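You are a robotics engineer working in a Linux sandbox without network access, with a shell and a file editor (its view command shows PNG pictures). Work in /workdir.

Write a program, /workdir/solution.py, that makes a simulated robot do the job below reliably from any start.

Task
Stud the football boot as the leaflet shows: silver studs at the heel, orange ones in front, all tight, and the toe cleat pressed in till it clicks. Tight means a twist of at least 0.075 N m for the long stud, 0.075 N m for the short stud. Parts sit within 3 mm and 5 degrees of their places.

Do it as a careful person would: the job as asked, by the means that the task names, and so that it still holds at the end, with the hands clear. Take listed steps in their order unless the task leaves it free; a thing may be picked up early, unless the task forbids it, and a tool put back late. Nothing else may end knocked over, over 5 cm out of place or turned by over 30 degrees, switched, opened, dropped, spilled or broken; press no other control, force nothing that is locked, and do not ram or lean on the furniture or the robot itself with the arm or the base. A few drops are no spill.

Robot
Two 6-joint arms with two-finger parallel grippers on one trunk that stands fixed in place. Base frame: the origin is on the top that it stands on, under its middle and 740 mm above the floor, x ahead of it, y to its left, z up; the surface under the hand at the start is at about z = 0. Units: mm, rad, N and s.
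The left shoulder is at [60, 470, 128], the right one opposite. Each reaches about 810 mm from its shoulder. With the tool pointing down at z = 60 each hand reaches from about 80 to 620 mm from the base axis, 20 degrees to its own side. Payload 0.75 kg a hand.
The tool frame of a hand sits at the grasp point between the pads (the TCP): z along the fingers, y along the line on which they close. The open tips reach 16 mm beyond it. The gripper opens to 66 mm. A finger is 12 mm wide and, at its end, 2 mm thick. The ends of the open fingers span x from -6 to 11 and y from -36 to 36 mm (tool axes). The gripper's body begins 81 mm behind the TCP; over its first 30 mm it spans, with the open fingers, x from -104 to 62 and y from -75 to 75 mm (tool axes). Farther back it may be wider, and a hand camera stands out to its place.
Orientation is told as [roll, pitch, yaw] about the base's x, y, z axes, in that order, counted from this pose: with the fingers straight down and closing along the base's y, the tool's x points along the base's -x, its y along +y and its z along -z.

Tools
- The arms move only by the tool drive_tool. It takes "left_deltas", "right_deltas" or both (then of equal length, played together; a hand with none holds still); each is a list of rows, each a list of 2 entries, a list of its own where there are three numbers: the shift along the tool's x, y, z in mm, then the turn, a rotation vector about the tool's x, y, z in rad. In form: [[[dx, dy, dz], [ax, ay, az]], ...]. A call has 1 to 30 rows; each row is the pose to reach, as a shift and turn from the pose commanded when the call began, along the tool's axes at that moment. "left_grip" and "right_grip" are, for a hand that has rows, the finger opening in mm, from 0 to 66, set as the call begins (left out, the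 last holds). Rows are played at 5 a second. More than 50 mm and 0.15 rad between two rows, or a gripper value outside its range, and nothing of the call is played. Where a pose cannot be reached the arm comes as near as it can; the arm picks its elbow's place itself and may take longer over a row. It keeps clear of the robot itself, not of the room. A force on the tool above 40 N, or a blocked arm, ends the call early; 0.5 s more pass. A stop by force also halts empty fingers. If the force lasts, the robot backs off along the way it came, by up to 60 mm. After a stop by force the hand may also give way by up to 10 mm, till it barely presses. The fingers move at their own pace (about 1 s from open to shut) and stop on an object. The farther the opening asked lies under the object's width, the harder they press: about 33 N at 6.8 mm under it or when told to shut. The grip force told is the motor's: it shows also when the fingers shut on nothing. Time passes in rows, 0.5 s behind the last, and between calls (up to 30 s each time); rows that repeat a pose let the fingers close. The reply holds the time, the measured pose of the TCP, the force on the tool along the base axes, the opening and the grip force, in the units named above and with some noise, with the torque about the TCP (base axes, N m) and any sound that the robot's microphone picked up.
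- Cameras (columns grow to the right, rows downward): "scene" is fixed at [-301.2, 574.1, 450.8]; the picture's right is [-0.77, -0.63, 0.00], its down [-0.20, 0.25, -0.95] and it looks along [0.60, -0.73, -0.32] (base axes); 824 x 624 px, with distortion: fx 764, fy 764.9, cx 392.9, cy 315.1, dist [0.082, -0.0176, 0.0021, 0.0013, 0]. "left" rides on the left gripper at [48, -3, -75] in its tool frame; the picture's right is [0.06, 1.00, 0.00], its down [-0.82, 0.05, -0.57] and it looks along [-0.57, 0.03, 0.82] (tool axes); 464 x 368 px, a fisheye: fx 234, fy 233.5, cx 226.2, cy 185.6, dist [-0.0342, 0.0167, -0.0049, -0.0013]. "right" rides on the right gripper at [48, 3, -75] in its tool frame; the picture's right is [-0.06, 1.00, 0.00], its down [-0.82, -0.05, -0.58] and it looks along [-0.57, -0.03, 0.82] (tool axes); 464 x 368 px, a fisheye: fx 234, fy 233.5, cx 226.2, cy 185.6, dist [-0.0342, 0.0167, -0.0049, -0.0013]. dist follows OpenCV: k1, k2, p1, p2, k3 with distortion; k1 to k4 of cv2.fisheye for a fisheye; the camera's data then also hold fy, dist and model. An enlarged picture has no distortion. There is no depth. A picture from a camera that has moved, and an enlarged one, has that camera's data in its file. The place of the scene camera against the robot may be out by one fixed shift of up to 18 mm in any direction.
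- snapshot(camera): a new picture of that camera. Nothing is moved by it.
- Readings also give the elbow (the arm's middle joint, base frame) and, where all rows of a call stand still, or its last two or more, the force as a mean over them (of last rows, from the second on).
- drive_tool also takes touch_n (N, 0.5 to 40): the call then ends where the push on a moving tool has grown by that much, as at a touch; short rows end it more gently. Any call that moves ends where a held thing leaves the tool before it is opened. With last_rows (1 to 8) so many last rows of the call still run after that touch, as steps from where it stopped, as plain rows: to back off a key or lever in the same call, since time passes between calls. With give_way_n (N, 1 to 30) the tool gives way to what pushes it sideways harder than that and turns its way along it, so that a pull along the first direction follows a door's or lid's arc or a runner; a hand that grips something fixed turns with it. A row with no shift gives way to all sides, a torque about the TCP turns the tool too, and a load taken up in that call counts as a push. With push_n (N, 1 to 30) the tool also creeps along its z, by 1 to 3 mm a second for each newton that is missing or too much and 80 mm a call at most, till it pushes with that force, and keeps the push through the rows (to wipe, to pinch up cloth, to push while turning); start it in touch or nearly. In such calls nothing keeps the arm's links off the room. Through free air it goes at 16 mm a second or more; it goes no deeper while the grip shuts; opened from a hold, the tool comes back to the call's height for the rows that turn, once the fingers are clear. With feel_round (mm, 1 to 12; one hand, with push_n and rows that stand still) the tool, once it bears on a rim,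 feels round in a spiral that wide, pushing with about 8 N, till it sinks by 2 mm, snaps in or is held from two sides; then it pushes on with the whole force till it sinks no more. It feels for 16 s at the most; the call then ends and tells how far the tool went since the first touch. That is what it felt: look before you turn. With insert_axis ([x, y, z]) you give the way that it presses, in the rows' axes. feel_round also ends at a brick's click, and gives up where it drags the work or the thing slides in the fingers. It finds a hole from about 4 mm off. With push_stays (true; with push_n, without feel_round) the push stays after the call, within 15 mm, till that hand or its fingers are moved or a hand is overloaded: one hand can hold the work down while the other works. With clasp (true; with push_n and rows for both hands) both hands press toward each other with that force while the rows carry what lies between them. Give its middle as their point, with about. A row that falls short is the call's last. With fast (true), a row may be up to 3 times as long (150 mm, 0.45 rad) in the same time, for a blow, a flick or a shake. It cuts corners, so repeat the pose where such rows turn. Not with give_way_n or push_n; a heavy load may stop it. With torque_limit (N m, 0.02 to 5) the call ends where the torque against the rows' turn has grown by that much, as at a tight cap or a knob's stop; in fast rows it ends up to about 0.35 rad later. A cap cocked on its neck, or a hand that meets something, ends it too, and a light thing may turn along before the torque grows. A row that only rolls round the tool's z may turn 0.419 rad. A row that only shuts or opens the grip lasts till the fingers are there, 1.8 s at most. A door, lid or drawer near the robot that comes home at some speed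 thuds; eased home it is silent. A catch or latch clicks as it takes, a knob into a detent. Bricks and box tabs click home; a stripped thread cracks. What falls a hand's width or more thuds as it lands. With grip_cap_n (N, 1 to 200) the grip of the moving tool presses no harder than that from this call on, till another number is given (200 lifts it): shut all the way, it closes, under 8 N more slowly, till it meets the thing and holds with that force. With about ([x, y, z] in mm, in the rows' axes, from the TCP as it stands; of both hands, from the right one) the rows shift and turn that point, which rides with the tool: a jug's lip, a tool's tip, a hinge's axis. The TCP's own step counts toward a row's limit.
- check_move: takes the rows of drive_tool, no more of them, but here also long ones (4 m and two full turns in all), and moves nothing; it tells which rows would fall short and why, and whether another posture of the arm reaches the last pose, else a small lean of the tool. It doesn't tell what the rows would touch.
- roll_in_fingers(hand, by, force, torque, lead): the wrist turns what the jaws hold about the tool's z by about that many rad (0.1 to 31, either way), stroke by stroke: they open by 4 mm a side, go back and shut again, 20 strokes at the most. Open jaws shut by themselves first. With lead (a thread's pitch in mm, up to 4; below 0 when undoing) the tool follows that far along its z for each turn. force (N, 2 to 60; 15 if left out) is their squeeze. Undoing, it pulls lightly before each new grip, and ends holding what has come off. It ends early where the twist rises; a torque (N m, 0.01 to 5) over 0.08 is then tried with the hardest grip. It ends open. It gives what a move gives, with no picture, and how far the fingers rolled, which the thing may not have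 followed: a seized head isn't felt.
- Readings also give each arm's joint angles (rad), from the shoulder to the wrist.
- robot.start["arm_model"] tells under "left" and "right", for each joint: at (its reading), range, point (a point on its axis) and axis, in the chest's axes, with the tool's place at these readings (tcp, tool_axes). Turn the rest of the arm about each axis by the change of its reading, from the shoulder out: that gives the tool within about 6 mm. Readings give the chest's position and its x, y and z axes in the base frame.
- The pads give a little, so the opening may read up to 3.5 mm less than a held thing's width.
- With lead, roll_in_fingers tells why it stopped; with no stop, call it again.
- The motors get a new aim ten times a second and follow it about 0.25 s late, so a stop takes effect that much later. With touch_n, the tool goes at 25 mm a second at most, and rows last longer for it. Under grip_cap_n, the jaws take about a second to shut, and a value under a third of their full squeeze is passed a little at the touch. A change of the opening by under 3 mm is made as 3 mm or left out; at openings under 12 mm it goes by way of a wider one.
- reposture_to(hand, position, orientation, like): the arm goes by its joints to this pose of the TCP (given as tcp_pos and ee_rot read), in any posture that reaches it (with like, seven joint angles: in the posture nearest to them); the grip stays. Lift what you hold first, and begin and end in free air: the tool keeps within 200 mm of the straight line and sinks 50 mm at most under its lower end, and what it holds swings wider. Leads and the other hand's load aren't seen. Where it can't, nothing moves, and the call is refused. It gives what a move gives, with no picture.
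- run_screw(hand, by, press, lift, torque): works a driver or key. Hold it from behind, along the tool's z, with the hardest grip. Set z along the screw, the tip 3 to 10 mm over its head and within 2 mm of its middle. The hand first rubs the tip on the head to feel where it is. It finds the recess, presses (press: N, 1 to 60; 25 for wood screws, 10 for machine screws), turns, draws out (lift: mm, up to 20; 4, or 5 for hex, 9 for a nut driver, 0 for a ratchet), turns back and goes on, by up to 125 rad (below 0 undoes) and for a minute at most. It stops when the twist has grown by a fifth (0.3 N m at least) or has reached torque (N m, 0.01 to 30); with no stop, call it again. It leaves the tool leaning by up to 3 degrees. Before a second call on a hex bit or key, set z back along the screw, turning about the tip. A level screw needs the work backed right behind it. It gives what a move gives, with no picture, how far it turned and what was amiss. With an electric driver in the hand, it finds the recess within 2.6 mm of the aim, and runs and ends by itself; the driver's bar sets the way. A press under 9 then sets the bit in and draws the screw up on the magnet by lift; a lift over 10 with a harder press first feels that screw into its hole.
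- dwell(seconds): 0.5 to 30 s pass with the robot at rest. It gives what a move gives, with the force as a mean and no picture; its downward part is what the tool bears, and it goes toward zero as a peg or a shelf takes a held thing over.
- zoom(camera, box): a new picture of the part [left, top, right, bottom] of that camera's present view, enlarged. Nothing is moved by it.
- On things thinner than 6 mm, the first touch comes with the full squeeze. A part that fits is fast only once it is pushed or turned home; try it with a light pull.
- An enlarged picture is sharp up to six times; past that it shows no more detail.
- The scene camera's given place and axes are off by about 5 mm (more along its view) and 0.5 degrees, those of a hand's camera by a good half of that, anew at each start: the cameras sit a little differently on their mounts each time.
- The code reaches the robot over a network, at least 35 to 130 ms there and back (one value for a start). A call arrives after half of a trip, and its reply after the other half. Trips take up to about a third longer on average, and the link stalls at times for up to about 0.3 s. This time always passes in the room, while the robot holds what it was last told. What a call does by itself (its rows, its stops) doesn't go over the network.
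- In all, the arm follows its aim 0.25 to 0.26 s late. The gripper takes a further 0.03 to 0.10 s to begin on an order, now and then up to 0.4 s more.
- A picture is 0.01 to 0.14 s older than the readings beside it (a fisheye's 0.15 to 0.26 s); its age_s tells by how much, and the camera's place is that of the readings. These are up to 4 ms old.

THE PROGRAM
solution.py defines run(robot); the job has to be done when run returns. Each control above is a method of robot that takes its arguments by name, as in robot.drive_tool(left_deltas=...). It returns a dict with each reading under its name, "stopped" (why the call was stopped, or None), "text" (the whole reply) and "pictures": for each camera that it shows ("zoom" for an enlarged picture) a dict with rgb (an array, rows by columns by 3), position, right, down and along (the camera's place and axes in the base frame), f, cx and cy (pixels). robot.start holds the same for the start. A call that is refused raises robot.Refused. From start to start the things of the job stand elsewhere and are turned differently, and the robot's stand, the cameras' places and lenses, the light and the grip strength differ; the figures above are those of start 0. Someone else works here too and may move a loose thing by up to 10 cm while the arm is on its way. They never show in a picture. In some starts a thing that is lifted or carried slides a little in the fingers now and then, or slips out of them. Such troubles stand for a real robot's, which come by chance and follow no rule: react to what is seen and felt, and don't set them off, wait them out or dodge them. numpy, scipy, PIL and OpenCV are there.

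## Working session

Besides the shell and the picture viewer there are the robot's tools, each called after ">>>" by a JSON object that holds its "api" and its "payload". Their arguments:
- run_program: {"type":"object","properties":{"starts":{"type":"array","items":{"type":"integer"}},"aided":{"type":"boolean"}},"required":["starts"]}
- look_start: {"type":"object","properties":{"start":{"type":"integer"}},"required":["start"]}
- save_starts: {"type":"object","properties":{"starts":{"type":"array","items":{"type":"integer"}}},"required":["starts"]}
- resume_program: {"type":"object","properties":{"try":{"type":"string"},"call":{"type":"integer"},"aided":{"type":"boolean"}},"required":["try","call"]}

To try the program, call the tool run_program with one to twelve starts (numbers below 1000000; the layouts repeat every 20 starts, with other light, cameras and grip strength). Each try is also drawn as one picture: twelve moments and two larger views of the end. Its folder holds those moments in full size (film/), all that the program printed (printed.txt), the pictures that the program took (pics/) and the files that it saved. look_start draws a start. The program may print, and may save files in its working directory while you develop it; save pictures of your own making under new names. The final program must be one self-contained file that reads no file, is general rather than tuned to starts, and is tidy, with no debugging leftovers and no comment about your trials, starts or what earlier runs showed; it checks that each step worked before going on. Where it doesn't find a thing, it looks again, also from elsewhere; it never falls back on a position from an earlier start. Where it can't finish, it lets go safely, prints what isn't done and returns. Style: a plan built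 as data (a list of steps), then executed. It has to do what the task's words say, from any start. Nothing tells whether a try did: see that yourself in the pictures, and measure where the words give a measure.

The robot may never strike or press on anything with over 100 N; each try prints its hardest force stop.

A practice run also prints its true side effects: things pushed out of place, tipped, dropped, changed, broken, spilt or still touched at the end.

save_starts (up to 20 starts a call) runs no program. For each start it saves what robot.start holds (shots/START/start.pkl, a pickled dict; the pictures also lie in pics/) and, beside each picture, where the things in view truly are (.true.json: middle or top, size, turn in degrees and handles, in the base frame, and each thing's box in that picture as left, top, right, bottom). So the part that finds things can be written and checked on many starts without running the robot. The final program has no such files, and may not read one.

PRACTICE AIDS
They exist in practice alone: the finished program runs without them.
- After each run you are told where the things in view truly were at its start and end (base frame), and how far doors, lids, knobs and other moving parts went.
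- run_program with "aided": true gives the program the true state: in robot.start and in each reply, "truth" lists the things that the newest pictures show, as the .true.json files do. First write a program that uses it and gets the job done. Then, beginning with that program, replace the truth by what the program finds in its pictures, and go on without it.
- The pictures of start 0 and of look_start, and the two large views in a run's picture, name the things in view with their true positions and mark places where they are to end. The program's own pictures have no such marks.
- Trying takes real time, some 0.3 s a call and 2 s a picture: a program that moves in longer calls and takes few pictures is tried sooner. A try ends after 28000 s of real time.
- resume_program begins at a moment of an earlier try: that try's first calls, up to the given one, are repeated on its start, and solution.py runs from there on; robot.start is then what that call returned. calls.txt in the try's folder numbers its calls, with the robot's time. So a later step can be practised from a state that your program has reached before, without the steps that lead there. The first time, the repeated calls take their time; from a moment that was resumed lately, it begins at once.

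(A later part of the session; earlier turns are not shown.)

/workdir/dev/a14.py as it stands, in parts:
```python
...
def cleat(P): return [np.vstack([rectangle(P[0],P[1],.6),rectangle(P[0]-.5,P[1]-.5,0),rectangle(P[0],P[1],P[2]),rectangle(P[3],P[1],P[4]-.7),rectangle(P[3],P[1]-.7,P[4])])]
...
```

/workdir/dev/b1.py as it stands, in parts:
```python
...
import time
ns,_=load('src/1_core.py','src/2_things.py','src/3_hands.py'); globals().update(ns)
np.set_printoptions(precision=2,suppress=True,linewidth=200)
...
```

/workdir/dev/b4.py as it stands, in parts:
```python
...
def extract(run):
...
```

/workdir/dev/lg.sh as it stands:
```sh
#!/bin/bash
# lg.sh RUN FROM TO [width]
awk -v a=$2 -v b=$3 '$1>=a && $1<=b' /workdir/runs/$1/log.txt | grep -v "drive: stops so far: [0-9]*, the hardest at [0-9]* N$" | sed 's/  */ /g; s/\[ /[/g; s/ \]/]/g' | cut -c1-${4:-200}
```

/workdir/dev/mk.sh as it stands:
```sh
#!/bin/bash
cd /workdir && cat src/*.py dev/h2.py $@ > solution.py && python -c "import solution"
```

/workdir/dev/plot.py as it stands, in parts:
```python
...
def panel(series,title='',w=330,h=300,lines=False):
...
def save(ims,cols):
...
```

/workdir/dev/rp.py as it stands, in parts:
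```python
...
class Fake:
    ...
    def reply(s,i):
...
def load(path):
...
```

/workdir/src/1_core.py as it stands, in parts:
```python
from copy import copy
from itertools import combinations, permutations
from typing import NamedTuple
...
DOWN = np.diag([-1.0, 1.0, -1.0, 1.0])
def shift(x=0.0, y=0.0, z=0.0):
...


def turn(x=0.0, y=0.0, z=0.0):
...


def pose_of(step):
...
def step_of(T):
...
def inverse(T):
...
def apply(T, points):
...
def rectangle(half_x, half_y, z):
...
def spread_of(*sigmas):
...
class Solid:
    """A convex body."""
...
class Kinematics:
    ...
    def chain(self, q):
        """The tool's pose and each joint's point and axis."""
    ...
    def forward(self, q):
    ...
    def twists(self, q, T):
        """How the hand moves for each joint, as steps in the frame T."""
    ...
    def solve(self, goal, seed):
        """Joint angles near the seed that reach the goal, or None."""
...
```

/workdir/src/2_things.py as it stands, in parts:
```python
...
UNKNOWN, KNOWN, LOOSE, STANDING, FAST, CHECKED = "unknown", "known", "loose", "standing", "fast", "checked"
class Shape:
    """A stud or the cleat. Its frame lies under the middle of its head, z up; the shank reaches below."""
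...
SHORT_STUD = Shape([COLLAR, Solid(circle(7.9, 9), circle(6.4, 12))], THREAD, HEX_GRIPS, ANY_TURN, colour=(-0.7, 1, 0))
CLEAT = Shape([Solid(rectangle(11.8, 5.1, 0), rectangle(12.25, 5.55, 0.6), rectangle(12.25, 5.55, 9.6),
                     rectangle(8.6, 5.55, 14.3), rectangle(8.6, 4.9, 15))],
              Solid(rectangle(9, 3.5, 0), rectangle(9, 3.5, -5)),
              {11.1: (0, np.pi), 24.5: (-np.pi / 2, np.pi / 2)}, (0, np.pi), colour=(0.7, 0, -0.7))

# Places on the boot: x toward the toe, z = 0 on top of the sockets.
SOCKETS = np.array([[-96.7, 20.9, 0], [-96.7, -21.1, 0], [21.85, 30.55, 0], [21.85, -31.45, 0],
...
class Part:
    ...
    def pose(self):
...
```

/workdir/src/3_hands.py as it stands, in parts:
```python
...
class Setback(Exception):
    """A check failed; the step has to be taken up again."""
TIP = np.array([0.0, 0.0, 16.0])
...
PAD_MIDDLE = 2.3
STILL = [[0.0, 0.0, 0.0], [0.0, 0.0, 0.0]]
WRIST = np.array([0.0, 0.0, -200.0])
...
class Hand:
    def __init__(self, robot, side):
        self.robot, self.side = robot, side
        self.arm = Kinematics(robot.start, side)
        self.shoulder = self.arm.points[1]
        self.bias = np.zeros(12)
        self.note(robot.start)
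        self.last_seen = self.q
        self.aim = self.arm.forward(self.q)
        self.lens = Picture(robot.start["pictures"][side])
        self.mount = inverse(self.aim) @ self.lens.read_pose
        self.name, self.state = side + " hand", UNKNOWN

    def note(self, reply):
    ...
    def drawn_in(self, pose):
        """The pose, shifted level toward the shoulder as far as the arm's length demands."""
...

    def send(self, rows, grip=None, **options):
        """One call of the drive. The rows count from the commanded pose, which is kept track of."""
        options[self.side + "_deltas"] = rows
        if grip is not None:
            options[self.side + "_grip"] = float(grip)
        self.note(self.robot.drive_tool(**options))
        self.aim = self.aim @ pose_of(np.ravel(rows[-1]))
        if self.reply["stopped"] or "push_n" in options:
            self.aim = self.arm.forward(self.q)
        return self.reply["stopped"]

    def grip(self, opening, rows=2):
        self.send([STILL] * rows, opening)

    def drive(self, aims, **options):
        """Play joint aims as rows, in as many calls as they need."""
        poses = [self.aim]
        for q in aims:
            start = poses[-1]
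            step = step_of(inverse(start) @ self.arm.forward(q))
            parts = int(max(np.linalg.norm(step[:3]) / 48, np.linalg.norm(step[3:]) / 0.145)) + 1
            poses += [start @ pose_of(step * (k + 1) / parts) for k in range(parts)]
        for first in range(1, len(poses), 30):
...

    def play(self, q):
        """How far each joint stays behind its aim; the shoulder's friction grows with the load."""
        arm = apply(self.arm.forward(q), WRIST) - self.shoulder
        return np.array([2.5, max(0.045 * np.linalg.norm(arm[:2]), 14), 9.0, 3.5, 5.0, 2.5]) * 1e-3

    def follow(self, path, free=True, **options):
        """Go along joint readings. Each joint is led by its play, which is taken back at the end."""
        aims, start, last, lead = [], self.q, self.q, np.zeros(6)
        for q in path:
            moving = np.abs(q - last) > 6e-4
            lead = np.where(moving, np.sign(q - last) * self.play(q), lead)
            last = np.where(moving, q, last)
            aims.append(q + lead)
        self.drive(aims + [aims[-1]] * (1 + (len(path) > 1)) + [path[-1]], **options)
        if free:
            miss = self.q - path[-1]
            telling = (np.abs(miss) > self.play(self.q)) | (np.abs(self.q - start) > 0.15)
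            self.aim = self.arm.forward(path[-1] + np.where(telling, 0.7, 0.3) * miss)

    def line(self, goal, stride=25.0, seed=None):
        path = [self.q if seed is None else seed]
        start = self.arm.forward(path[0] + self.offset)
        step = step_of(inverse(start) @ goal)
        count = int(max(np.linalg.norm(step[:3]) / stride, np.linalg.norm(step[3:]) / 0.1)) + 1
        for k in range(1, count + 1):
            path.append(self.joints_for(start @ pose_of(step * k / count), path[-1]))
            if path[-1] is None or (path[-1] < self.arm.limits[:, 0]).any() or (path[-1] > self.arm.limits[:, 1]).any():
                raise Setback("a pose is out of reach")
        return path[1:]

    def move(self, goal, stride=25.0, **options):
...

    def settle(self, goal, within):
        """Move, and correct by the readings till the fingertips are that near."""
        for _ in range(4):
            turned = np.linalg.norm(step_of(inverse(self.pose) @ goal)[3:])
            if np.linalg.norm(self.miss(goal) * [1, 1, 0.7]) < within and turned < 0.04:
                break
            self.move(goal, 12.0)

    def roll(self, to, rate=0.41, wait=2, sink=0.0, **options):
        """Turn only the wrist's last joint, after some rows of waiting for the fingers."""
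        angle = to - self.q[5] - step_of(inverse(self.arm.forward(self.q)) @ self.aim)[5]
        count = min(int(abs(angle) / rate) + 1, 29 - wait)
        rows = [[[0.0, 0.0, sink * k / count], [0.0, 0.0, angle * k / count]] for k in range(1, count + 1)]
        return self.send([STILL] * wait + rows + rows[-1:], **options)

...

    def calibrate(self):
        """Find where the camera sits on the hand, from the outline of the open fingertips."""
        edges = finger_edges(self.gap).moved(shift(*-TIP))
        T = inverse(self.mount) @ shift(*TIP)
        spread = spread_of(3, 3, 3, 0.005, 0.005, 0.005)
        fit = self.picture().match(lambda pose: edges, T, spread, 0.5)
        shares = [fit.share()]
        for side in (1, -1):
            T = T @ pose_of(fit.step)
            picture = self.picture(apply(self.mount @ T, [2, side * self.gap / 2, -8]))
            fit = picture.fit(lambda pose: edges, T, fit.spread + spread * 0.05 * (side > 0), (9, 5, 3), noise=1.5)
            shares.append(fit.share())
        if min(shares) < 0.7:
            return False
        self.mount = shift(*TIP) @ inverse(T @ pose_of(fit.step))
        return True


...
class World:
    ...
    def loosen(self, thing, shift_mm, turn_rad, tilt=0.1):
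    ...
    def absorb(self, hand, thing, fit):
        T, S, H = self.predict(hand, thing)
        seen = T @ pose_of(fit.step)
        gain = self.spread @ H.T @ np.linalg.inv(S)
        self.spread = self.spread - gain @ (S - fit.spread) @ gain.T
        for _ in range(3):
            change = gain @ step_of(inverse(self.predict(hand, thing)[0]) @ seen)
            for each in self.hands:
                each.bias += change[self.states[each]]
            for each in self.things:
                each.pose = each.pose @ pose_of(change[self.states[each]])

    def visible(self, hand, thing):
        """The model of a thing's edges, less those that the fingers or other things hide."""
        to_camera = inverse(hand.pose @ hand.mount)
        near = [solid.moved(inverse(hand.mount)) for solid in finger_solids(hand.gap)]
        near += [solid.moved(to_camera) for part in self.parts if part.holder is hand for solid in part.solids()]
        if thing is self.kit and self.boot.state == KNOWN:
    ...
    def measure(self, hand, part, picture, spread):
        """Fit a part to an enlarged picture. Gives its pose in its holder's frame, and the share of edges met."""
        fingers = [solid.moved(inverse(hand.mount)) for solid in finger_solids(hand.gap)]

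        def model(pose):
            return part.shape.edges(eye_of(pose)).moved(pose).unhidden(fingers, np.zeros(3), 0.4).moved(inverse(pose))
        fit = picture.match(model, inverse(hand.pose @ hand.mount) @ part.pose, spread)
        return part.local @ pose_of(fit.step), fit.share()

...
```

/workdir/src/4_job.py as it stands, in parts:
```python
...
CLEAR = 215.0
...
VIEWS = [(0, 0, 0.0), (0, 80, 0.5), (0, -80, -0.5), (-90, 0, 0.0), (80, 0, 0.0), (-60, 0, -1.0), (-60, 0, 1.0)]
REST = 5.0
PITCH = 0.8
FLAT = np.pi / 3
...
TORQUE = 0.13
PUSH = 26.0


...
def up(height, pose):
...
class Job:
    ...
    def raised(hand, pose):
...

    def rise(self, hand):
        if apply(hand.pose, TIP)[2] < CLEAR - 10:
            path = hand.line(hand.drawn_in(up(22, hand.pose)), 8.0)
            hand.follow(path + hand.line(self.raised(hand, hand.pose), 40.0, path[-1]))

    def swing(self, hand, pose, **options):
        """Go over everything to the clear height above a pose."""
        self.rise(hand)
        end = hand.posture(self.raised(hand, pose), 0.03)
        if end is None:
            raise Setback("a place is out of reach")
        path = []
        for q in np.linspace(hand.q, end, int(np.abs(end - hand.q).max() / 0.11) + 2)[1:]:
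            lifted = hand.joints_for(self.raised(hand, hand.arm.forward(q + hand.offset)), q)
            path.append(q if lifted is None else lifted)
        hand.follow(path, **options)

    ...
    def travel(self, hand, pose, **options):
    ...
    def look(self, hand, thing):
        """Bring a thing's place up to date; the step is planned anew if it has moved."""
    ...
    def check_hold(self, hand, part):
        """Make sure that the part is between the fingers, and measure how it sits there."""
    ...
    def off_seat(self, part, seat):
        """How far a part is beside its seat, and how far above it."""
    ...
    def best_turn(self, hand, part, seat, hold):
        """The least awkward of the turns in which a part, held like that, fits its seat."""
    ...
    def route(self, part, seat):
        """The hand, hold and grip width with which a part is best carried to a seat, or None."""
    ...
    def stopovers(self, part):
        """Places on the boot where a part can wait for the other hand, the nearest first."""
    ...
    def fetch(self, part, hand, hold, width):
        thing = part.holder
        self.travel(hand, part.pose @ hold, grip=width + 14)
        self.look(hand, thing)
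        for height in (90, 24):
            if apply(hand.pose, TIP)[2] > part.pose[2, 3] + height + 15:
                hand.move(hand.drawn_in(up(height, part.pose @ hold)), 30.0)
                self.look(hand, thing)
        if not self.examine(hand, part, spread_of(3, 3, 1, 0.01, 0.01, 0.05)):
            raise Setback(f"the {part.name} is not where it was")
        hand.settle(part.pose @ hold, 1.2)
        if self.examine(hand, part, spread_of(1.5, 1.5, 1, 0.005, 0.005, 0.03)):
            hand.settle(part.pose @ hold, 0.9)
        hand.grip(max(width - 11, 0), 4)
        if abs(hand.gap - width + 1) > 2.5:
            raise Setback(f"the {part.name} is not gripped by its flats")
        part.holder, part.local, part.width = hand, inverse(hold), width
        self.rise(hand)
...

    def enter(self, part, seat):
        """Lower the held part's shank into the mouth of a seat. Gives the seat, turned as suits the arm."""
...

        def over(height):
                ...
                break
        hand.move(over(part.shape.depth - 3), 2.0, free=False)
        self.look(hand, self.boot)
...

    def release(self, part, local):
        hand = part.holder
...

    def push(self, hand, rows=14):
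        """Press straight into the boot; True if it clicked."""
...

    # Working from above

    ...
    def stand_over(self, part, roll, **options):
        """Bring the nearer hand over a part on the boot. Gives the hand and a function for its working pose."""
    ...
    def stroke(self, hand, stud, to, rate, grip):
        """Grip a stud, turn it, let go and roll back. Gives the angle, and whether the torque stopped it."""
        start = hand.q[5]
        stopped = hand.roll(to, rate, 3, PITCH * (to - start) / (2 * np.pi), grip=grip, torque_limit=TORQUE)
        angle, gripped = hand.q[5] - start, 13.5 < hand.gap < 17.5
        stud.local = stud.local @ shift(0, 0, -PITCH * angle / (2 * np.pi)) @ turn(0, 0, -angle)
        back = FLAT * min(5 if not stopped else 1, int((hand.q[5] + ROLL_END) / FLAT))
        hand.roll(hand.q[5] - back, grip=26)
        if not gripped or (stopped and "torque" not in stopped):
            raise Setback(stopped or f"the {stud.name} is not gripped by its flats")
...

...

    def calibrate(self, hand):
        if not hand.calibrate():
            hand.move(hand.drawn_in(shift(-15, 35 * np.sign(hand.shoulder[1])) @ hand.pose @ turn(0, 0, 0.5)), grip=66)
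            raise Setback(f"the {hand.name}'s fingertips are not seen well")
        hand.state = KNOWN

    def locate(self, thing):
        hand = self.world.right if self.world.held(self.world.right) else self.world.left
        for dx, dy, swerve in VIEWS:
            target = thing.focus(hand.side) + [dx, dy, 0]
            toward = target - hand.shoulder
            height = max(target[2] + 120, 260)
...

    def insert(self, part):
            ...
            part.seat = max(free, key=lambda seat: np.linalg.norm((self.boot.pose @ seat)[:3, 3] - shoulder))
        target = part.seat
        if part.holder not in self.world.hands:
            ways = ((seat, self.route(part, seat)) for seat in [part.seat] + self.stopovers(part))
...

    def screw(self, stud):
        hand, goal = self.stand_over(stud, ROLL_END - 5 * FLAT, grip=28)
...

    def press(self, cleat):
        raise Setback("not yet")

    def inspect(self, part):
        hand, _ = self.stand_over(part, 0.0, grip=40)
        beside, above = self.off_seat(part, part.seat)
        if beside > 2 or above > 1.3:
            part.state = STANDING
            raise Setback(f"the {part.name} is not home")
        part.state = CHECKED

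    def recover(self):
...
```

```bash
cd /workdir && cat > dev/d6.py <<'EOF'
import sys; sys.path.insert(0,'/workdir/dev')
from b4 import *
from plot import *
ims=[]
for run in sys.argv[1:]:
    log,_=pickle.load(open(f'/workdir/runs/{run}/log.pkl','rb')); X=extract(run)
    first={}
    for i,(n,k,r) in enumerate(log):
        for s in ('left','right'):
            if (r.get('stopped') and s+'_deltas' in k) or (n=='reposture_to' and k['hand']==s): first.setdefault(s,i)
    last=min([i for i,(n,k,r) in enumerate(log) if 'push_n' in k]+[1e9])
    S=[[([],[]) for _ in range(4)] for _ in range(5)]
    for i,s,q0,q1,qs,h,gf in X:
        if i<=first.get(s,1e9) or i>=last or len(qs)<4 or abs(qs[-1][5]-qs[-3][5])>0.05: continue
        lead=qs[-2]-qs[-1]; T,pts,axes=h.arm.chain(q1); r=np.linalg.norm((pts[4]-pts[1])[:2])
        for j in range(5):
            sg=np.sign(lead[j])
            if abs(lead[j])>1.5e-3 and sg*(q1[j]-q0[j])>1.5e-3:
                x,y=S[j][2*(s=='right')+int(sg>0)]; x.append(r); y.append(np.clip((q1[j]-qs[-2][j])*1e3,-60,60))
    ims+=[panel(s,run+' j%d'%j,w=300,h=240) for j,s in enumerate(S)]
save(ims,5)
EOF
python dev/d6.py 018_start0 018_start1 018_start13 018_start18
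```

```text
(no output)
```

View /workdir/pics/m.png

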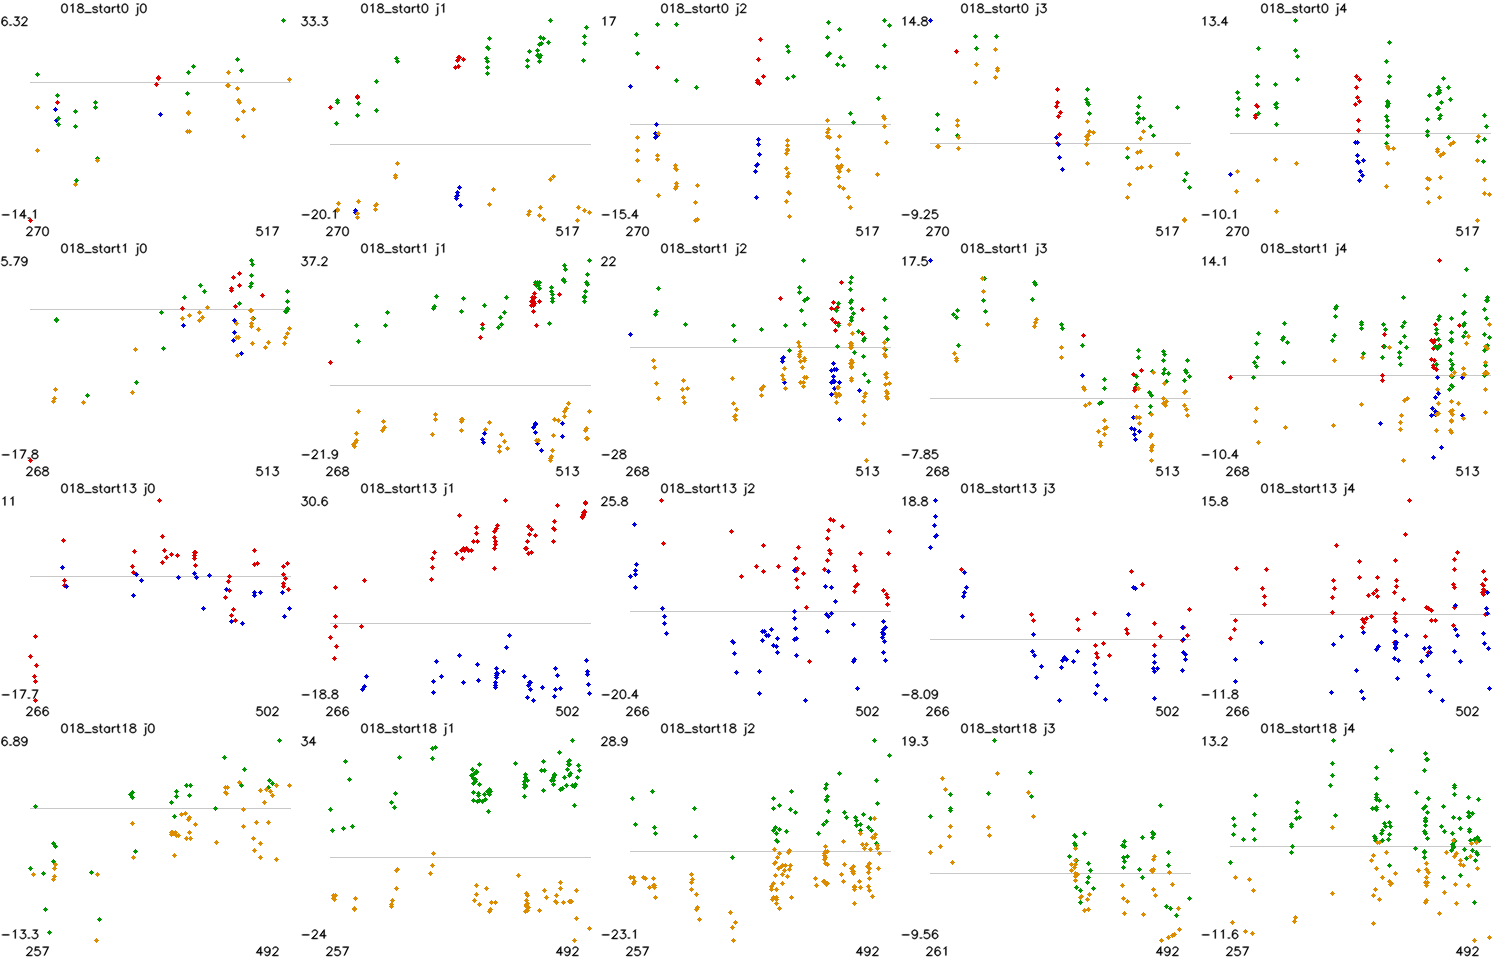

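```bash
cd /workdir && cp -r src /tmp/src_018 && python - <<'EOF'
import re
def sub(path, old, new):
    s=open(path).read(); assert s.count(old)==1,(path,old[:50],s.count(old)); open(path,'w').write(s.replace(old,new))
def between(path, a, b, new):
    s=open(path).read(); i=s.index(a); j=s.index(b,i); open(path,'w').write(s[:i]+new+s[j:])
T='src/2_things.py'; H='src/3_hands.py'; J='src/4_job.py'
between(T,'CLEAT = Shape(','# Places on the boot','''CLEAT = Shape([Solid(rectangle(11.35, 4.75, 0), rectangle(12.4, 5.8, 1.1), rectangle(12.4, 5.8, 9.1),
                     rectangle(8.6, 5.8, 14), rectangle(8.6, 4.75, 15))],
              Solid(rectangle(9, 3.5, 0), rectangle(9, 3.5, -5)),
              {11.7: (0, np.pi), 24.9: (-np.pi / 2, np.pi / 2)}, (0, np.pi), colour=(0.7, 0, -0.7))

''')
sub(H,'''        self.bias = np.zeros(12)
        self.note(robot.start)
        self.last_seen = self.q
        self.aim = self.arm.forward(self.q)
''','''        self.bias, self.sag, self.friction = np.zeros(12), np.zeros(6), np.ones(6)
        self.clicks = 0
        self.note(robot.start)
        self.last_seen = self.q
        self.aim, self.aim_exact = self.arm.forward(self.q), False
''')
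between(H,'    def send(self','    def grip(self','''    def send(self, rows, grip=None, **options):
        """One call of the drive. The rows count from the commanded pose, which is kept track of."""
        options[self.side + "_deltas"] = rows
        if grip is not None:
            options[self.side + "_grip"] = float(grip)
        self.note(self.robot.drive_tool(**options))
        self.clicks += any(sound in str(self.reply.get("heard")) for sound in ("snap", "click"))
        self.aim = self.aim @ pose_of(np.ravel(rows[-1]))
        if self.reply["stopped"] or "push_n" in options:
            self.aim, self.aim_exact = self.arm.forward(self.q), False
        return self.reply["stopped"]

    def renew_aim(self):
        """In free air, command the present pose outright, so that later rows count from a pose known exactly."""
        if not self.aim_exact:
            aim = self.arm.forward(self.q)
            angles = Rotation.from_matrix((aim @ DOWN)[:3, :3]).as_euler("xyz")
            self.note(self.robot.reposture_to(hand=self.side, position=aim[:3, 3].tolist(), orientation=angles.tolist(),
                                              like=self.reply[self.side + "_joint angles"]))
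            self.aim, self.aim_exact = aim, True

''')
between(H,'    def play(self','    def line(self','''    def play(self, q):
        """How far each joint stays behind its aim; the shoulder's friction grows with the load."""
        arm = apply(self.arm.forward(q), WRIST) - self.shoulder
        return self.friction * [2.0, max(0.045 * np.linalg.norm(arm[:2]), 13), 8.0, 3.0, 4.5, 2.5] * 1e-3

    def follow(self, path, free=True, **options):
        """Go along joint readings. The aims allow for each joint's sag and play, which free moves teach."""
        aims, start, last, sense = [], self.q, self.q, np.zeros(6)
        for q in path:
            moving = np.abs(q - last) > 6e-4
            sense, last = np.where(moving, np.sign(q - last), sense), np.where(moving, q, last)
            aims.append(q - self.sag + sense * self.play(q))
        self.drive(aims + [aims[-1]] * (1 + (len(path) > 1)) + [path[-1] - self.sag], **options)
        miss = self.q - path[-1]
        if free and np.abs(self.q - start).max() > 0.4:
            self.sag += 0.8 * miss
        elif free:
            self.sag += 0.45 * miss
            self.friction = np.clip(self.friction * (1 - 0.25 * sense * miss / self.play(self.q)), 0.5, 1.5)

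''')
between(H,'    def settle(self','    def roll(self','''    def trim(self, goal, **options):
        """Make up a small miss of the fingertips with the joints that have little play."""
        tip, joints = self.pose @ shift(*TIP), [0, 2, 4, 5]
        error = step_of(inverse(tip) @ goal @ shift(*TIP))
        change = np.zeros(6)
        change[joints] = np.linalg.solve(self.arm.twists(self.q + self.offset, tip)[np.ix_([0, 1, 2, 5], joints)],
                                         error[[0, 1, 2, 5]])
        self.follow([self.q + change], **options)

    def settle(self, goal, within):
        """Move, and correct by the readings till the fingertips are that near."""
        for _ in range(5):
            miss = np.linalg.norm(self.miss(goal) * [1, 1, 0.7])
            if miss > 5 or np.linalg.norm(step_of(inverse(self.pose) @ goal)[3:5]) > 0.035:
                self.move(goal, 12.0)
            elif miss > within or abs(step_of(inverse(self.pose) @ goal)[5]) > 0.04:
                self.trim(goal)
            else:
                break

    def bear_down(self, share, **options):
        """Let the shoulder's aim sink by a share of its play: the hand then follows what draws it down."""
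        aim = self.q - self.sag
        aim[1] += share * self.play(self.q)[1]
        self.drive([aim, aim], **options)

''')
sub(H,'''inverse(hand.pose @ hand.mount) @ part.pose, spread)''','''inverse(hand.pose @ hand.mount) @ part.pose, spread, 2.5)''')
sub(J,'''        self.rise(hand)
        end = hand.posture''','''        self.rise(hand)
        hand.renew_aim()
        end = hand.posture''')
sub(J,'''spread_of(3, 3, 1, 0.01, 0.01, 0.05)''','''spread_of(3, 3, 0.6, 0.01, 0.01, 0.05)''')
sub(J,'''spread_of(1.5, 1.5, 1, 0.005, 0.005, 0.03)''','''spread_of(1.5, 1.5, 0.6, 0.005, 0.005, 0.03)''')
between(J,'''        hand.move(over(part.shape.depth - 3), 2.0, free=False)''','''    def release(self''','''        for _ in range(3):
            hand.trim(over(part.shape.depth - 2.3), free=False)
            self.look(hand, self.boot)
            self.check_hold(hand, part)
            beside, above = self.off_seat(part, seat)
            if beside > 1.8:
                break
            if above < REST + 0.8:
                return seat
        raise Setback(f"the {part.name} has not gone into its seat")

''')
between(J,'    def push(self','    # Working from above','''    def push(self, hand, force):
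        """Press straight into the boot; True if it clicked."""
        hand.send([STILL] * 14, push_n=force, insert_axis=(-hand.pose[:3, :3].T @ self.boot.pose[:3, 2]).tolist())
        self.world.loosen(self.boot, 2, 0.01)
        return hand.clicks > 0

''')
sub(J,'''        start = hand.q[5]
        stopped = hand.roll(to, rate, 3, PITCH * (to - start) / (2 * np.pi), grip=grip, torque_limit=TORQUE)
''','''        start = hand.q[5]
        hand.grip(grip)
        hand.bear_down(BEAR)
        stopped = hand.roll(to, rate, 0, PITCH * (to - start) / (2 * np.pi), torque_limit=TORQUE)
        if not stopped:
            hand.bear_down(0)
''')
sub(J,'PUSH = 26.0\n','BEAR = 1.2\n')
between(J,'    def calibrate(self','    def locate(self','''    def calibrate(self, hand):
        side = np.sign(hand.shoulder[1])
        for view in [None] + [shift(x, side * y, 260) @ turn(0, 0, -side * yaw) @ DOWN for x, y, yaw in BACKDROPS]:
            if view is not None:
                self.travel(hand, view, grip=66)
            if hand.calibrate():
                hand.state = KNOWN
                return
        raise Setback(f"the {hand.name}'s fingertips are not seen well")

''')
sub(J,'REST = 5.0\n','BACKDROPS = [(200, 230, 0.0), (270, 330, 1.4), (170, 330, 0.7), (330, 250, 2.2)]\nREST = 5.0\n')
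between(J,'''        target = part.seat
        if part.holder not in''','    def screw(self','''        places = [part.seat] + self.stopovers(part)
        if part.holder not in self.world.hands:
            way = next(filter(None, (self.route(part, place) for place in places)), None)
            if way is None:
                raise Setback(f"no way is found to carry the {part.name}")
            self.fetch(part, *way)
        hand = part.holder
        place = next((place for place in places if self.best_turn(hand, part, place, inverse(part.local))[0] < np.inf), None)
        if place is None:
            raise Setback(f"the {part.name}'s seat is out of reach")
        hand.clicks = 0
        seat = self.enter(part, place)
        if place is part.seat and part.shape is CLEAT:
            part.state = FAST if self.push(hand, 26) else STANDING
            self.release(part, seat)
        else:
            part.state = STANDING if place is part.seat else LOOSE
            self.release(part, seat @ shift(0, 0, REST))

''')
between(J,'    def press(self','    def inspect(self','''    def press(self, cleat):
        hand, goal = self.stand_over(cleat, 0.0, grip=0)
        hand.settle(up(16, goal() @ shift(-PAD_MIDDLE)), 0.9)
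        hand.clicks = 0
        clicked = self.push(hand, 30)
        self.rise(hand)
        if not clicked:
            raise Setback(f"the {cleat.name} does not click")
        cleat.state = FAST

''')
EOF
sed -i 's/^wrapm(Job, "push".*/wrapm(Job, "push", lambda s, r, h, *a: P("   push", r, *_st(h)))\nwrapm(Hand, "trim", lambda s, r, goal, **k: P("   trim", s.side[0], s.miss(goal), "sag", s.sag * 1e3, "fr", s.friction))\nwrapm(Hand, "renew_aim", lambda s, r: P("   renew", s.side[0], step_of(inverse(s.aim) @ s.arm.forward(s.q)) * [1,1,1,1e3,1e3,1e3]) if REC.log[-1][0] == "reposture_to" else None)/' dev/h2.py && dev/mk.sh && grep -n "def roll" -A8 src/3_hands.py
```

```text
206:    def roll(self, to, rate=0.41, wait=2, sink=0.0, **options):
207-        """Turn only the wrist's last joint, after some rows of waiting for the fingers."""
208-        angle = to - self.q[5] - step_of(inverse(self.arm.forward(self.q)) @ self.aim)[5]
209-        count = min(int(abs(angle) / rate) + 1, 29 - wait)
210-        rows = [[[0.0, 0.0, sink * k / count], [0.0, 0.0, angle * k / count]] for k in range(1, count + 1)]
211-        return self.send([STILL] * wait + rows + rows[-1:], **options)
212-
213-    def picture(self, around=None, size=45):
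214-        """A picture of the hand's camera, enlarged around a point of the tool frame if one is given."""
```

```bash
cd /workdir && cat > dev/ed.py <<'EOF'
T='/workdir/src/2_things.py'; H='/workdir/src/3_hands.py'; J='/workdir/src/4_job.py'; C='/workdir/src/1_core.py'
def sub(path, old, new):
    s=open(path).read(); assert s.count(old)==1,(path,old[:50],s.count(old)); open(path,'w').write(s.replace(old,new))
def between(path, a, b, new):
    s=open(path).read(); assert s.count(a)==1,(a,s.count(a)); i=s.index(a); j=s.index(b,i) if b else len(s); open(path,'w').write(s[:i]+new+s[j:])
EOF
PYTHONPATH=dev python - <<'EOF'
from ed import *
between(J,'    def rise(self','    def swing(self','''    def rise(self, hand):
        for _ in range(2):
            if apply(hand.pose, TIP)[2] < CLEAR - 10:
                path = hand.line(hand.drawn_in(up(22, hand.pose)), 8.0)
                hand.follow(path + hand.line(self.raised(hand, hand.pose), 40.0, path[-1]))
            hand.renew_aim()

''')
sub(J,'''        self.rise(hand)
        hand.renew_aim()
        end =''','''        self.rise(hand)
        end =''')
sub(H,'''        miss = self.q - path[-1]
        if free and np.abs(self.q - start).max() > 0.4:
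            self.sag += 0.8 * miss
        elif free:
''','''        if not (free and self.aim_exact):
            return
        miss = self.q - path[-1]
        if np.abs(self.q - start).max() > 0.4:
            self.sag += 0.8 * miss
        else:
''')
between(H,'''        if not self.aim_exact:
            aim = self.arm.forward(self.q)''','    def grip(self','''        if self.aim_exact:
            return
        aim = self.arm.forward(self.q)
        angles = Rotation.from_matrix((aim @ DOWN)[:3, :3]).as_euler("xyz")
        with suppress(self.robot.Refused):
            self.note(self.robot.reposture_to(hand=self.side, position=aim[:3, 3].tolist(), orientation=angles.tolist(),
                                              like=self.reply[self.side + "_joint angles"]))
            self.aim, self.aim_exact = aim, True

''')
sub(C,'from copy import copy\n','from contextlib import suppress\nfrom copy import copy\n')
EOF
cat > dev/e9.py <<'EOF'
def main(robot):
    job = Job(robot); w = job.world
    for h in w.hands: job.calibrate(h)
    job.locate(job.boot); job.locate(job.kit)
    stud = w.parts[2]
    job.insert(stud); job.screw(stud); job.inspect(stud)
EOF
dev/mk.sh dev/e9.py
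```

```text
(no output)
```

>>> {"api": "run_program", "payload": {"starts": [18,13], "aided": true}}

```text
start 18: the program ran to its end; ended at 187 s after 129 calls; force stops 0; side effects: none; picture: runs/019_start18/film.png
truly, at the start (base frame, mm): mounted football boot middle [233.0, -57.0, 83.0], turned 162.0 degrees; long stud middle [305.0, 190.0, 25.0], turned -90.0 degrees; long stud middle [245.0, 190.0, 25.0], turned -90.0 degrees; short stud middle [320.0, -230.0, 23.0], turned -90.0 degrees; short stud middle [265.0, -230.0, 23.0], turned -90.0 degrees; short stud middle [320.0, -285.0, 23.0], turned -90.0 degrees; short stud middle [265.0, -285.0, 23.0], turned -90.0 degrees; toe cleat middle [210.0, -257.0, 24.0], turned -90.0 degrees; stud kit board middle [275.0, -25.0, 10.0], turned -90.0 degrees; stud leaflet middle [570.0, -19.0, 133.0], turned -92.0 degrees
truly, at the end (base frame, mm): mounted football boot middle [233.0, -56.0, 83.0], turned 162.0 degrees; long stud middle [305.0, 190.0, 25.0], turned -90.0 degrees; long stud middle [245.0, 190.0, 25.0], turned -90.0 degrees; short stud middle [320.0, -230.0, 23.0], turned -90.0 degrees; short stud middle [265.0, -230.0, 23.0], turned -90.0 degrees; short stud middle [174.0, -1.0, 164.0], turned 161.0 degrees; toe cleat middle [210.0, -257.0, 24.0], turned -90.0 degrees; stud kit board middle [275.0, -25.0, 10.0], turned -90.0 degrees; stud leaflet middle [570.0, -19.0, 133.0], turned -92.0 degrees
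 129  187.0 END real 339.93

start 13: the program ran to its end; ended at 346 s after 179 calls; force stops 0; side effects: none; picture: runs/019_start13/film.png
truly, at the start (base frame, mm): mounted football boot middle [277.0, 84.0, 85.0], turned 9.0 degrees; long stud middle [305.0, 190.0, 25.0], turned -90.0 degrees; long stud middle [245.0, 190.0, 25.0], turned -90.0 degrees; short stud middle [320.0, -230.0, 23.0], turned -90.0 degrees; short stud middle [265.0, -230.0, 23.0], turned -90.0 degrees; short stud middle [320.0, -285.0, 23.0], turned -90.0 degrees; short stud middle [265.0, -285.0, 23.0], turned -90.0 degrees; toe cleat middle [210.0, -257.0, 24.0], turned -90.0 degrees; stud kit board middle [275.0, -25.0, 10.0], turned -90.0 degrees; stud leaflet middle [570.0, -26.0, 133.0], turned -88.0 degrees
truly, at the end (base frame, mm): mounted football boot middle [277.0, 83.0, 85.0], turned 9.0 degrees; long stud middle [305.0, 190.0, 25.0], turned -90.0 degrees; long stud middle [245.0, 190.0, 25.0], turned -90.0 degrees; short stud middle [320.0, -230.0, 23.0], turned -90.0 degrees; short stud middle [265.0, -230.0, 23.0], turned -90.0 degrees; short stud middle [320.0, -285.0, 23.0], turned -90.0 degrees; short stud middle [186.0, 47.0, 166.0], turned -28.0 degrees; toe cleat middle [210.0, -258.0, 24.0], turned -90.0 degrees; stud kit board middle [275.0, -25.0, 10.0], turned -90.0 degrees; stud leaflet middle [570.0, -26.0, 133.0], turned -88.0 degrees
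Traceback (most recent call last):
  File "solution.py", line 1365, in run
    try: globals().get("main", _main)(REC)
         ~~~~~~~~~~~~~~~~~~~~~~~~~~~~^^^^^
  File "solution.py", line 1376, in main
    job.insert(stud); job.screw(stud); job.inspect(stud)
                      ~~~~~~~~~^^^^^^
  File "solution.py", line 1331, in g
    r = f(s, *a, **k)
  File "solution.py", line 1220, in screw
    raise Setback(f"the {stud.name} does not get tight")
<run_path>.Setback: the orange stud does not get tight

 179  346.2 END real 740.80
```

```bash
cd /workdir && dev/lg.sh 019_start18 0 80 175
```

```text
 3 0.0 calibrate left False [47.37 -1.93 -74.77]
 4 1.1 renew r [-0.1 0.1 0.5 2. -0. 0.]
 4 1.1 renew r [-0.1 0.1 0.5 2. -0. 0.]
 6 4.3 renew l [-0.1 -0.1 0.1 0. 0. -0.]
 6 4.3 renew l [-0.1 -0.1 0.1 0. 0. -0.]
 10 7.5 calibrate left True [47.07 -1.66 -76.59]
 13 7.5 calibrate right True [48.88 1.48 -79.44]
 13 7.5 LOCATE boot
 15 11.5 find l boot True pose [225.19 -57.45 162.94 159.32 0.47]
 15 11.5 LOCATE kit board
 17 15.4 find l kit board True pose [259.8 -29.35 0. -3.21 0.]
 17 15.4 INSERT orange stud
 17 15.4 route orange stud ('right', array([1.15, 1.99, 17.5 , -120. , 0.]), 16.0)
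 17 15.4 FETCH orange stud right hand 
 20 21.4 track r kit board True share 0.98 n 284 step [34.8 2.26 -3.29] pose [273.78 -24.06 0. -0.9 0.]
 22 25.4 track r kit board True share 1.00 n 304 step [0.43 1.27 1.01] pose [273.59 -23.42 0.01 -0.92 0.01]
 24 27.4 track r kit board True share 0.98 n 285 step [1.28 0.21 0.57] pose [273.4 -23.44 0.01 -0.96 0.01]
 25 27.4 measure orange stud share 1.00 step [-0.13 0.6 -0.02 0.25 -0.09 -0.04] local [-10.13 -259.4 19.98 -0.04 0.27] in tool [1.39 0.14 40.27] [([265.0, -285.0, 23.0], -90.0
 26 29.5 settle r [-0.66 -0.52 0.56]
 27 29.5 measure orange stud share 0.99 step [0.08 0.32 0.14 0.05 0.02 -0.01] local [-10.05 -259.08 20.13 -0.05 0.06] in tool [1.2 -0.21 17.91] [([265.0, -285.0, 23.0], -90.0,
 28 30.9 trim r [0.45 -0.22 0.2] sag [-2.49 11.1 6.06 0.28 1.23 -2.23] fr [1.27 0.93 0.93 1.01 0.95 1.38]
 28 30.9 settle r [0.45 -0.22 0.2]
 29 32.6 grip (5.0, 4) q7 -0.24 F [-0.7, -1.1, -0.7] T [-0.04, 0.07, -0.01] gap 14.80 29.60
 31 35.4 measure orange stud share 0.86 step [-0.13 -0.26 -0.45 -0.62 0.43 -0.21] local [2.59 -0.02 17.95 -119.79 0.76] in tool [2.59 -0.02 17.95] [([265.0, -285.0, 216.0], -9
 31 35.4 ENTER orange stud 
 33 41.0 track r boot True share 0.93 n 296 step [8.79 7.11 1.94] pose [229.51 -57.4 162.96 161.81 0.5]
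 35 42.7 measure orange stud share 0.96 step [-0.08 -0.19 -1.67 -0.25 0.02 0.04] local [2.82 -0.04 19.61 -119.83 0.98] in tool [2.82 -0.04 19.61] [([173.0, -1.0, 186.0], 177.0
 36 42.7 track r boot True share 0.92 n 258 step [0.56 0.18 0.08] pose [229.34 -57.31 162.85 161.84 0.51]
 38 45.8 trim r [0.23 0.28 -0.67] sag [-0.43 21.5 9.09 -0.5 -2.09 -0.41] fr [1.02 0.99 0.95 0.5 0.63 1.03]
 38 45.8 settle r [0.23 0.28 -0.67]
 39 45.8 track r boot True share 0.94 n 229 step [-0.09 0.04 0.1] pose [229.36 -57.34 162.84 161.87 0.53]
 39 45.8 off_seat [0.36 9.39]
 40 47.1 trim r [0.32 -0.01 -0.11] sag [-0.43 21.5 9.09 -0.5 -2.09 -0.41] fr [1.02 0.99 0.95 0.5 0.63 1.03]
 41 47.1 track r boot True share 0.92 n 228 step [0.12 -0.07 -0.11] pose [229.36 -57.32 162.8 161.93 0.54]
 42 47.1 measure orange stud share 1.00 step [0.08 0.13 -0.39 -0.4 0.13 0.04] local [2.67 -0.04 20. -119.87 1.4] in tool [2.67 -0.04 20.] [([174.0, -3.0, 169.0], 177.0, 1)]
 42 47.1 off_seat [0.64 4.32]
 43 48.6 grip (28.0,) q7 1.96 F [-1.4, -5.6, -2.8] T [0.15, -0.09, 0.0] gap 27.70 0.20
 44 50.6 SCREW orange stud
 47 60.2 track r boot True share 0.96 n 232 step [2.22 0.21 -0.19] pose [229.03 -57.29 162.8 161.97 0.53]
 49 62.0 track r boot True share 0.96 n 242 step [0.51 0.03 0.37] pose [228.95 -57.24 162.8 161.97 0.53]
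 50 62.0 measure orange stud share 1.00 step [0.52 -0.23 -0.27 0.23 0.04 0.01] local [71.39 -34.03 4.73 105.01 0.23] in tool [-0.77 2.88 38.47] [([174.0, -3.0, 169.0], 177.0, 
 50 62.0 off_seat [0.57 4.73]
 51 64.0 settle r [0.06 0.84 -0.24]
 52 65.7 grip (10,) q7 -2.22 F [-2.2, -6.0, 0.1] T [0.15, -0.09, 0.03] gap 14.80 22.30
 54 70.1 roll [2.93 0.41 0. 0.66] q7 2.92 F [-0.8, -6.4, 7.8] T [-0.11, -0.06, 0.04] gap 14.80 22.80 tip [173.33 -2.78 168.52]
 56 75.1 roll [-2.31] q7 -2.31 F [-0.3, -3.0, -1.3] T [0.06, -0.04, -0.04] gap 25.70 0.10 tip [173.56 -2.69 168.91]
 57 75.1 measure orange stud share 0.99 step [0.11 0.24 -0.21 -0.17 -0.08 -0.08] local [71.24 -34.25 3.86 169.88 0.19] in tool [-1.52 -0.98 18.39] [([174.0, -2.0, 168.0], -118
 58 76.4 trim r [0.27 -0.48 -0.68] sag [-0.42 20.31 9.05 -0.46 -1.17 1.66] fr [1. 1.1 1.34 0.54 0.5 0.7]
 58 76.4 settle r [0.27 -0.48 -0.68]
 59 77.6 grip (10,) q7 -2.31 F [-0.9, -2.1, -0.1] T [0.1, -0.07, 0.0] gap 14.80 21.70
 61 82.0 roll [2.93 0.41 0. 0.67] q7 2.93 F [-0.9, -5.1, 7.1] T [-0.02, -0.06, 0.0] gap 14.80 22.80 tip [173.39 -3. 167.22]
 63 87.0 roll [-2.31] q7 -2.30 F [0.1, 0.3, -0.1] T [-0.11, 0.04, -0.01] gap 25.70 0.10 tip [173.4 -2.9 167.61]
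 64 87.0 measure orange stud share 1.00 step [0.01 -0.15 -0.16 -0.12 0.17 -0.03] local [71.11 -34.15 3.04 -130.26 0.21] in tool [-1.25 -0.93 17.91] [([174.0, -2.0, 168.0], -58
 65 88.3 trim r [0.35 0.38 0.03] sag [-0.67 20.61 8.51 -0.44 -1.55 1.16] fr [1.07 1.1 1.34 0.54 0.55 0.59]
 65 88.3 settle r [0.35 0.38 0.03]
 66 89.7 grip (10,) q7 -2.31 F [-1.0, -5.8, -0.9] T [0.21, -0.05, 0.0] gap 14.80 22.20
 68 94.1 roll [2.93 0.41 0. 0.67] q7 2.93 F [-0.3, -1.6, 9.3] T [-0.14, 0.08, 0.03] gap 14.80 22.60 tip [173.7 -2.35 167.02]
 70 99.1 roll [-2.31] q7 -2.30 F [-1.3, -6.8, -3.5] T [0.21, -0.06, 0.01] gap 26.10 0.00 tip [173.62 -2.8 168.02]
 71 99.1 measure orange stud share 1.00 step [0.18 0.02 -0.12 0.05 0.2 0.01] local [71.2 -34.31 2.25 -70.07 0.2] in tool [-1.42 -1.16 19.1] [([174.0, -2.0, 167.0], 2.0, 1)]
 72 100.4 trim r [-0.69 0.19 0.12] sag [0.14 20.33 8.79 -0.74 -1.92 0.04] fr [0.85 1.1 1.32 0.54 0.5 0.5]
 72 100.4 settle r [-0.69 0.19 0.12]
 73 101.6 grip (10,) q7 -2.31 F [-1.9, -9.5, -3.4] T [0.28, -0.06, 0.0] gap 14.80 22.60
 75 106.0 roll [2.93 0.41 0. 0.67] q7 2.93 F [-0.4, -5.3, 6.1] T [0.09, 0.0, 0.06] gap 14.80 21.50 tip [173.49 -3.34 166.44]
 77 111.0 roll [-2.31] q7 -2.31 F [0.5, 2.1, 0.3] T [-0.09, 0.01, -0.05] gap 26.10 0.10 tip [173.6 -2.82 166.73]
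 78 111.0 measure orange stud share 0.99 step [0.11 -0.01 0.04 0.21 0.03 0.19] local [71.3 -34.34 1.63 -10.04 0.22] in tool [-1.41 -1.27 18.43] [([174.0, -2.0, 166.0], 62.0, 1
 79 112.3 trim r [-0.25 -0.86 0.97] sag [0.42 20.2 7.57 -1.26 1.07 2.1] fr [0.77 1.1 1.41 0.54 0.87 0.5]
 80 113.5 trim r [0.09 -0.44 0.06] sag [0.56 20.37 7.22 -1.96 2.29 0.51] fr [0.77 1.1 1.43 0.54 1.02 0.5]
 80 113.5 settle r [0.09 -0.44 0.06]
```

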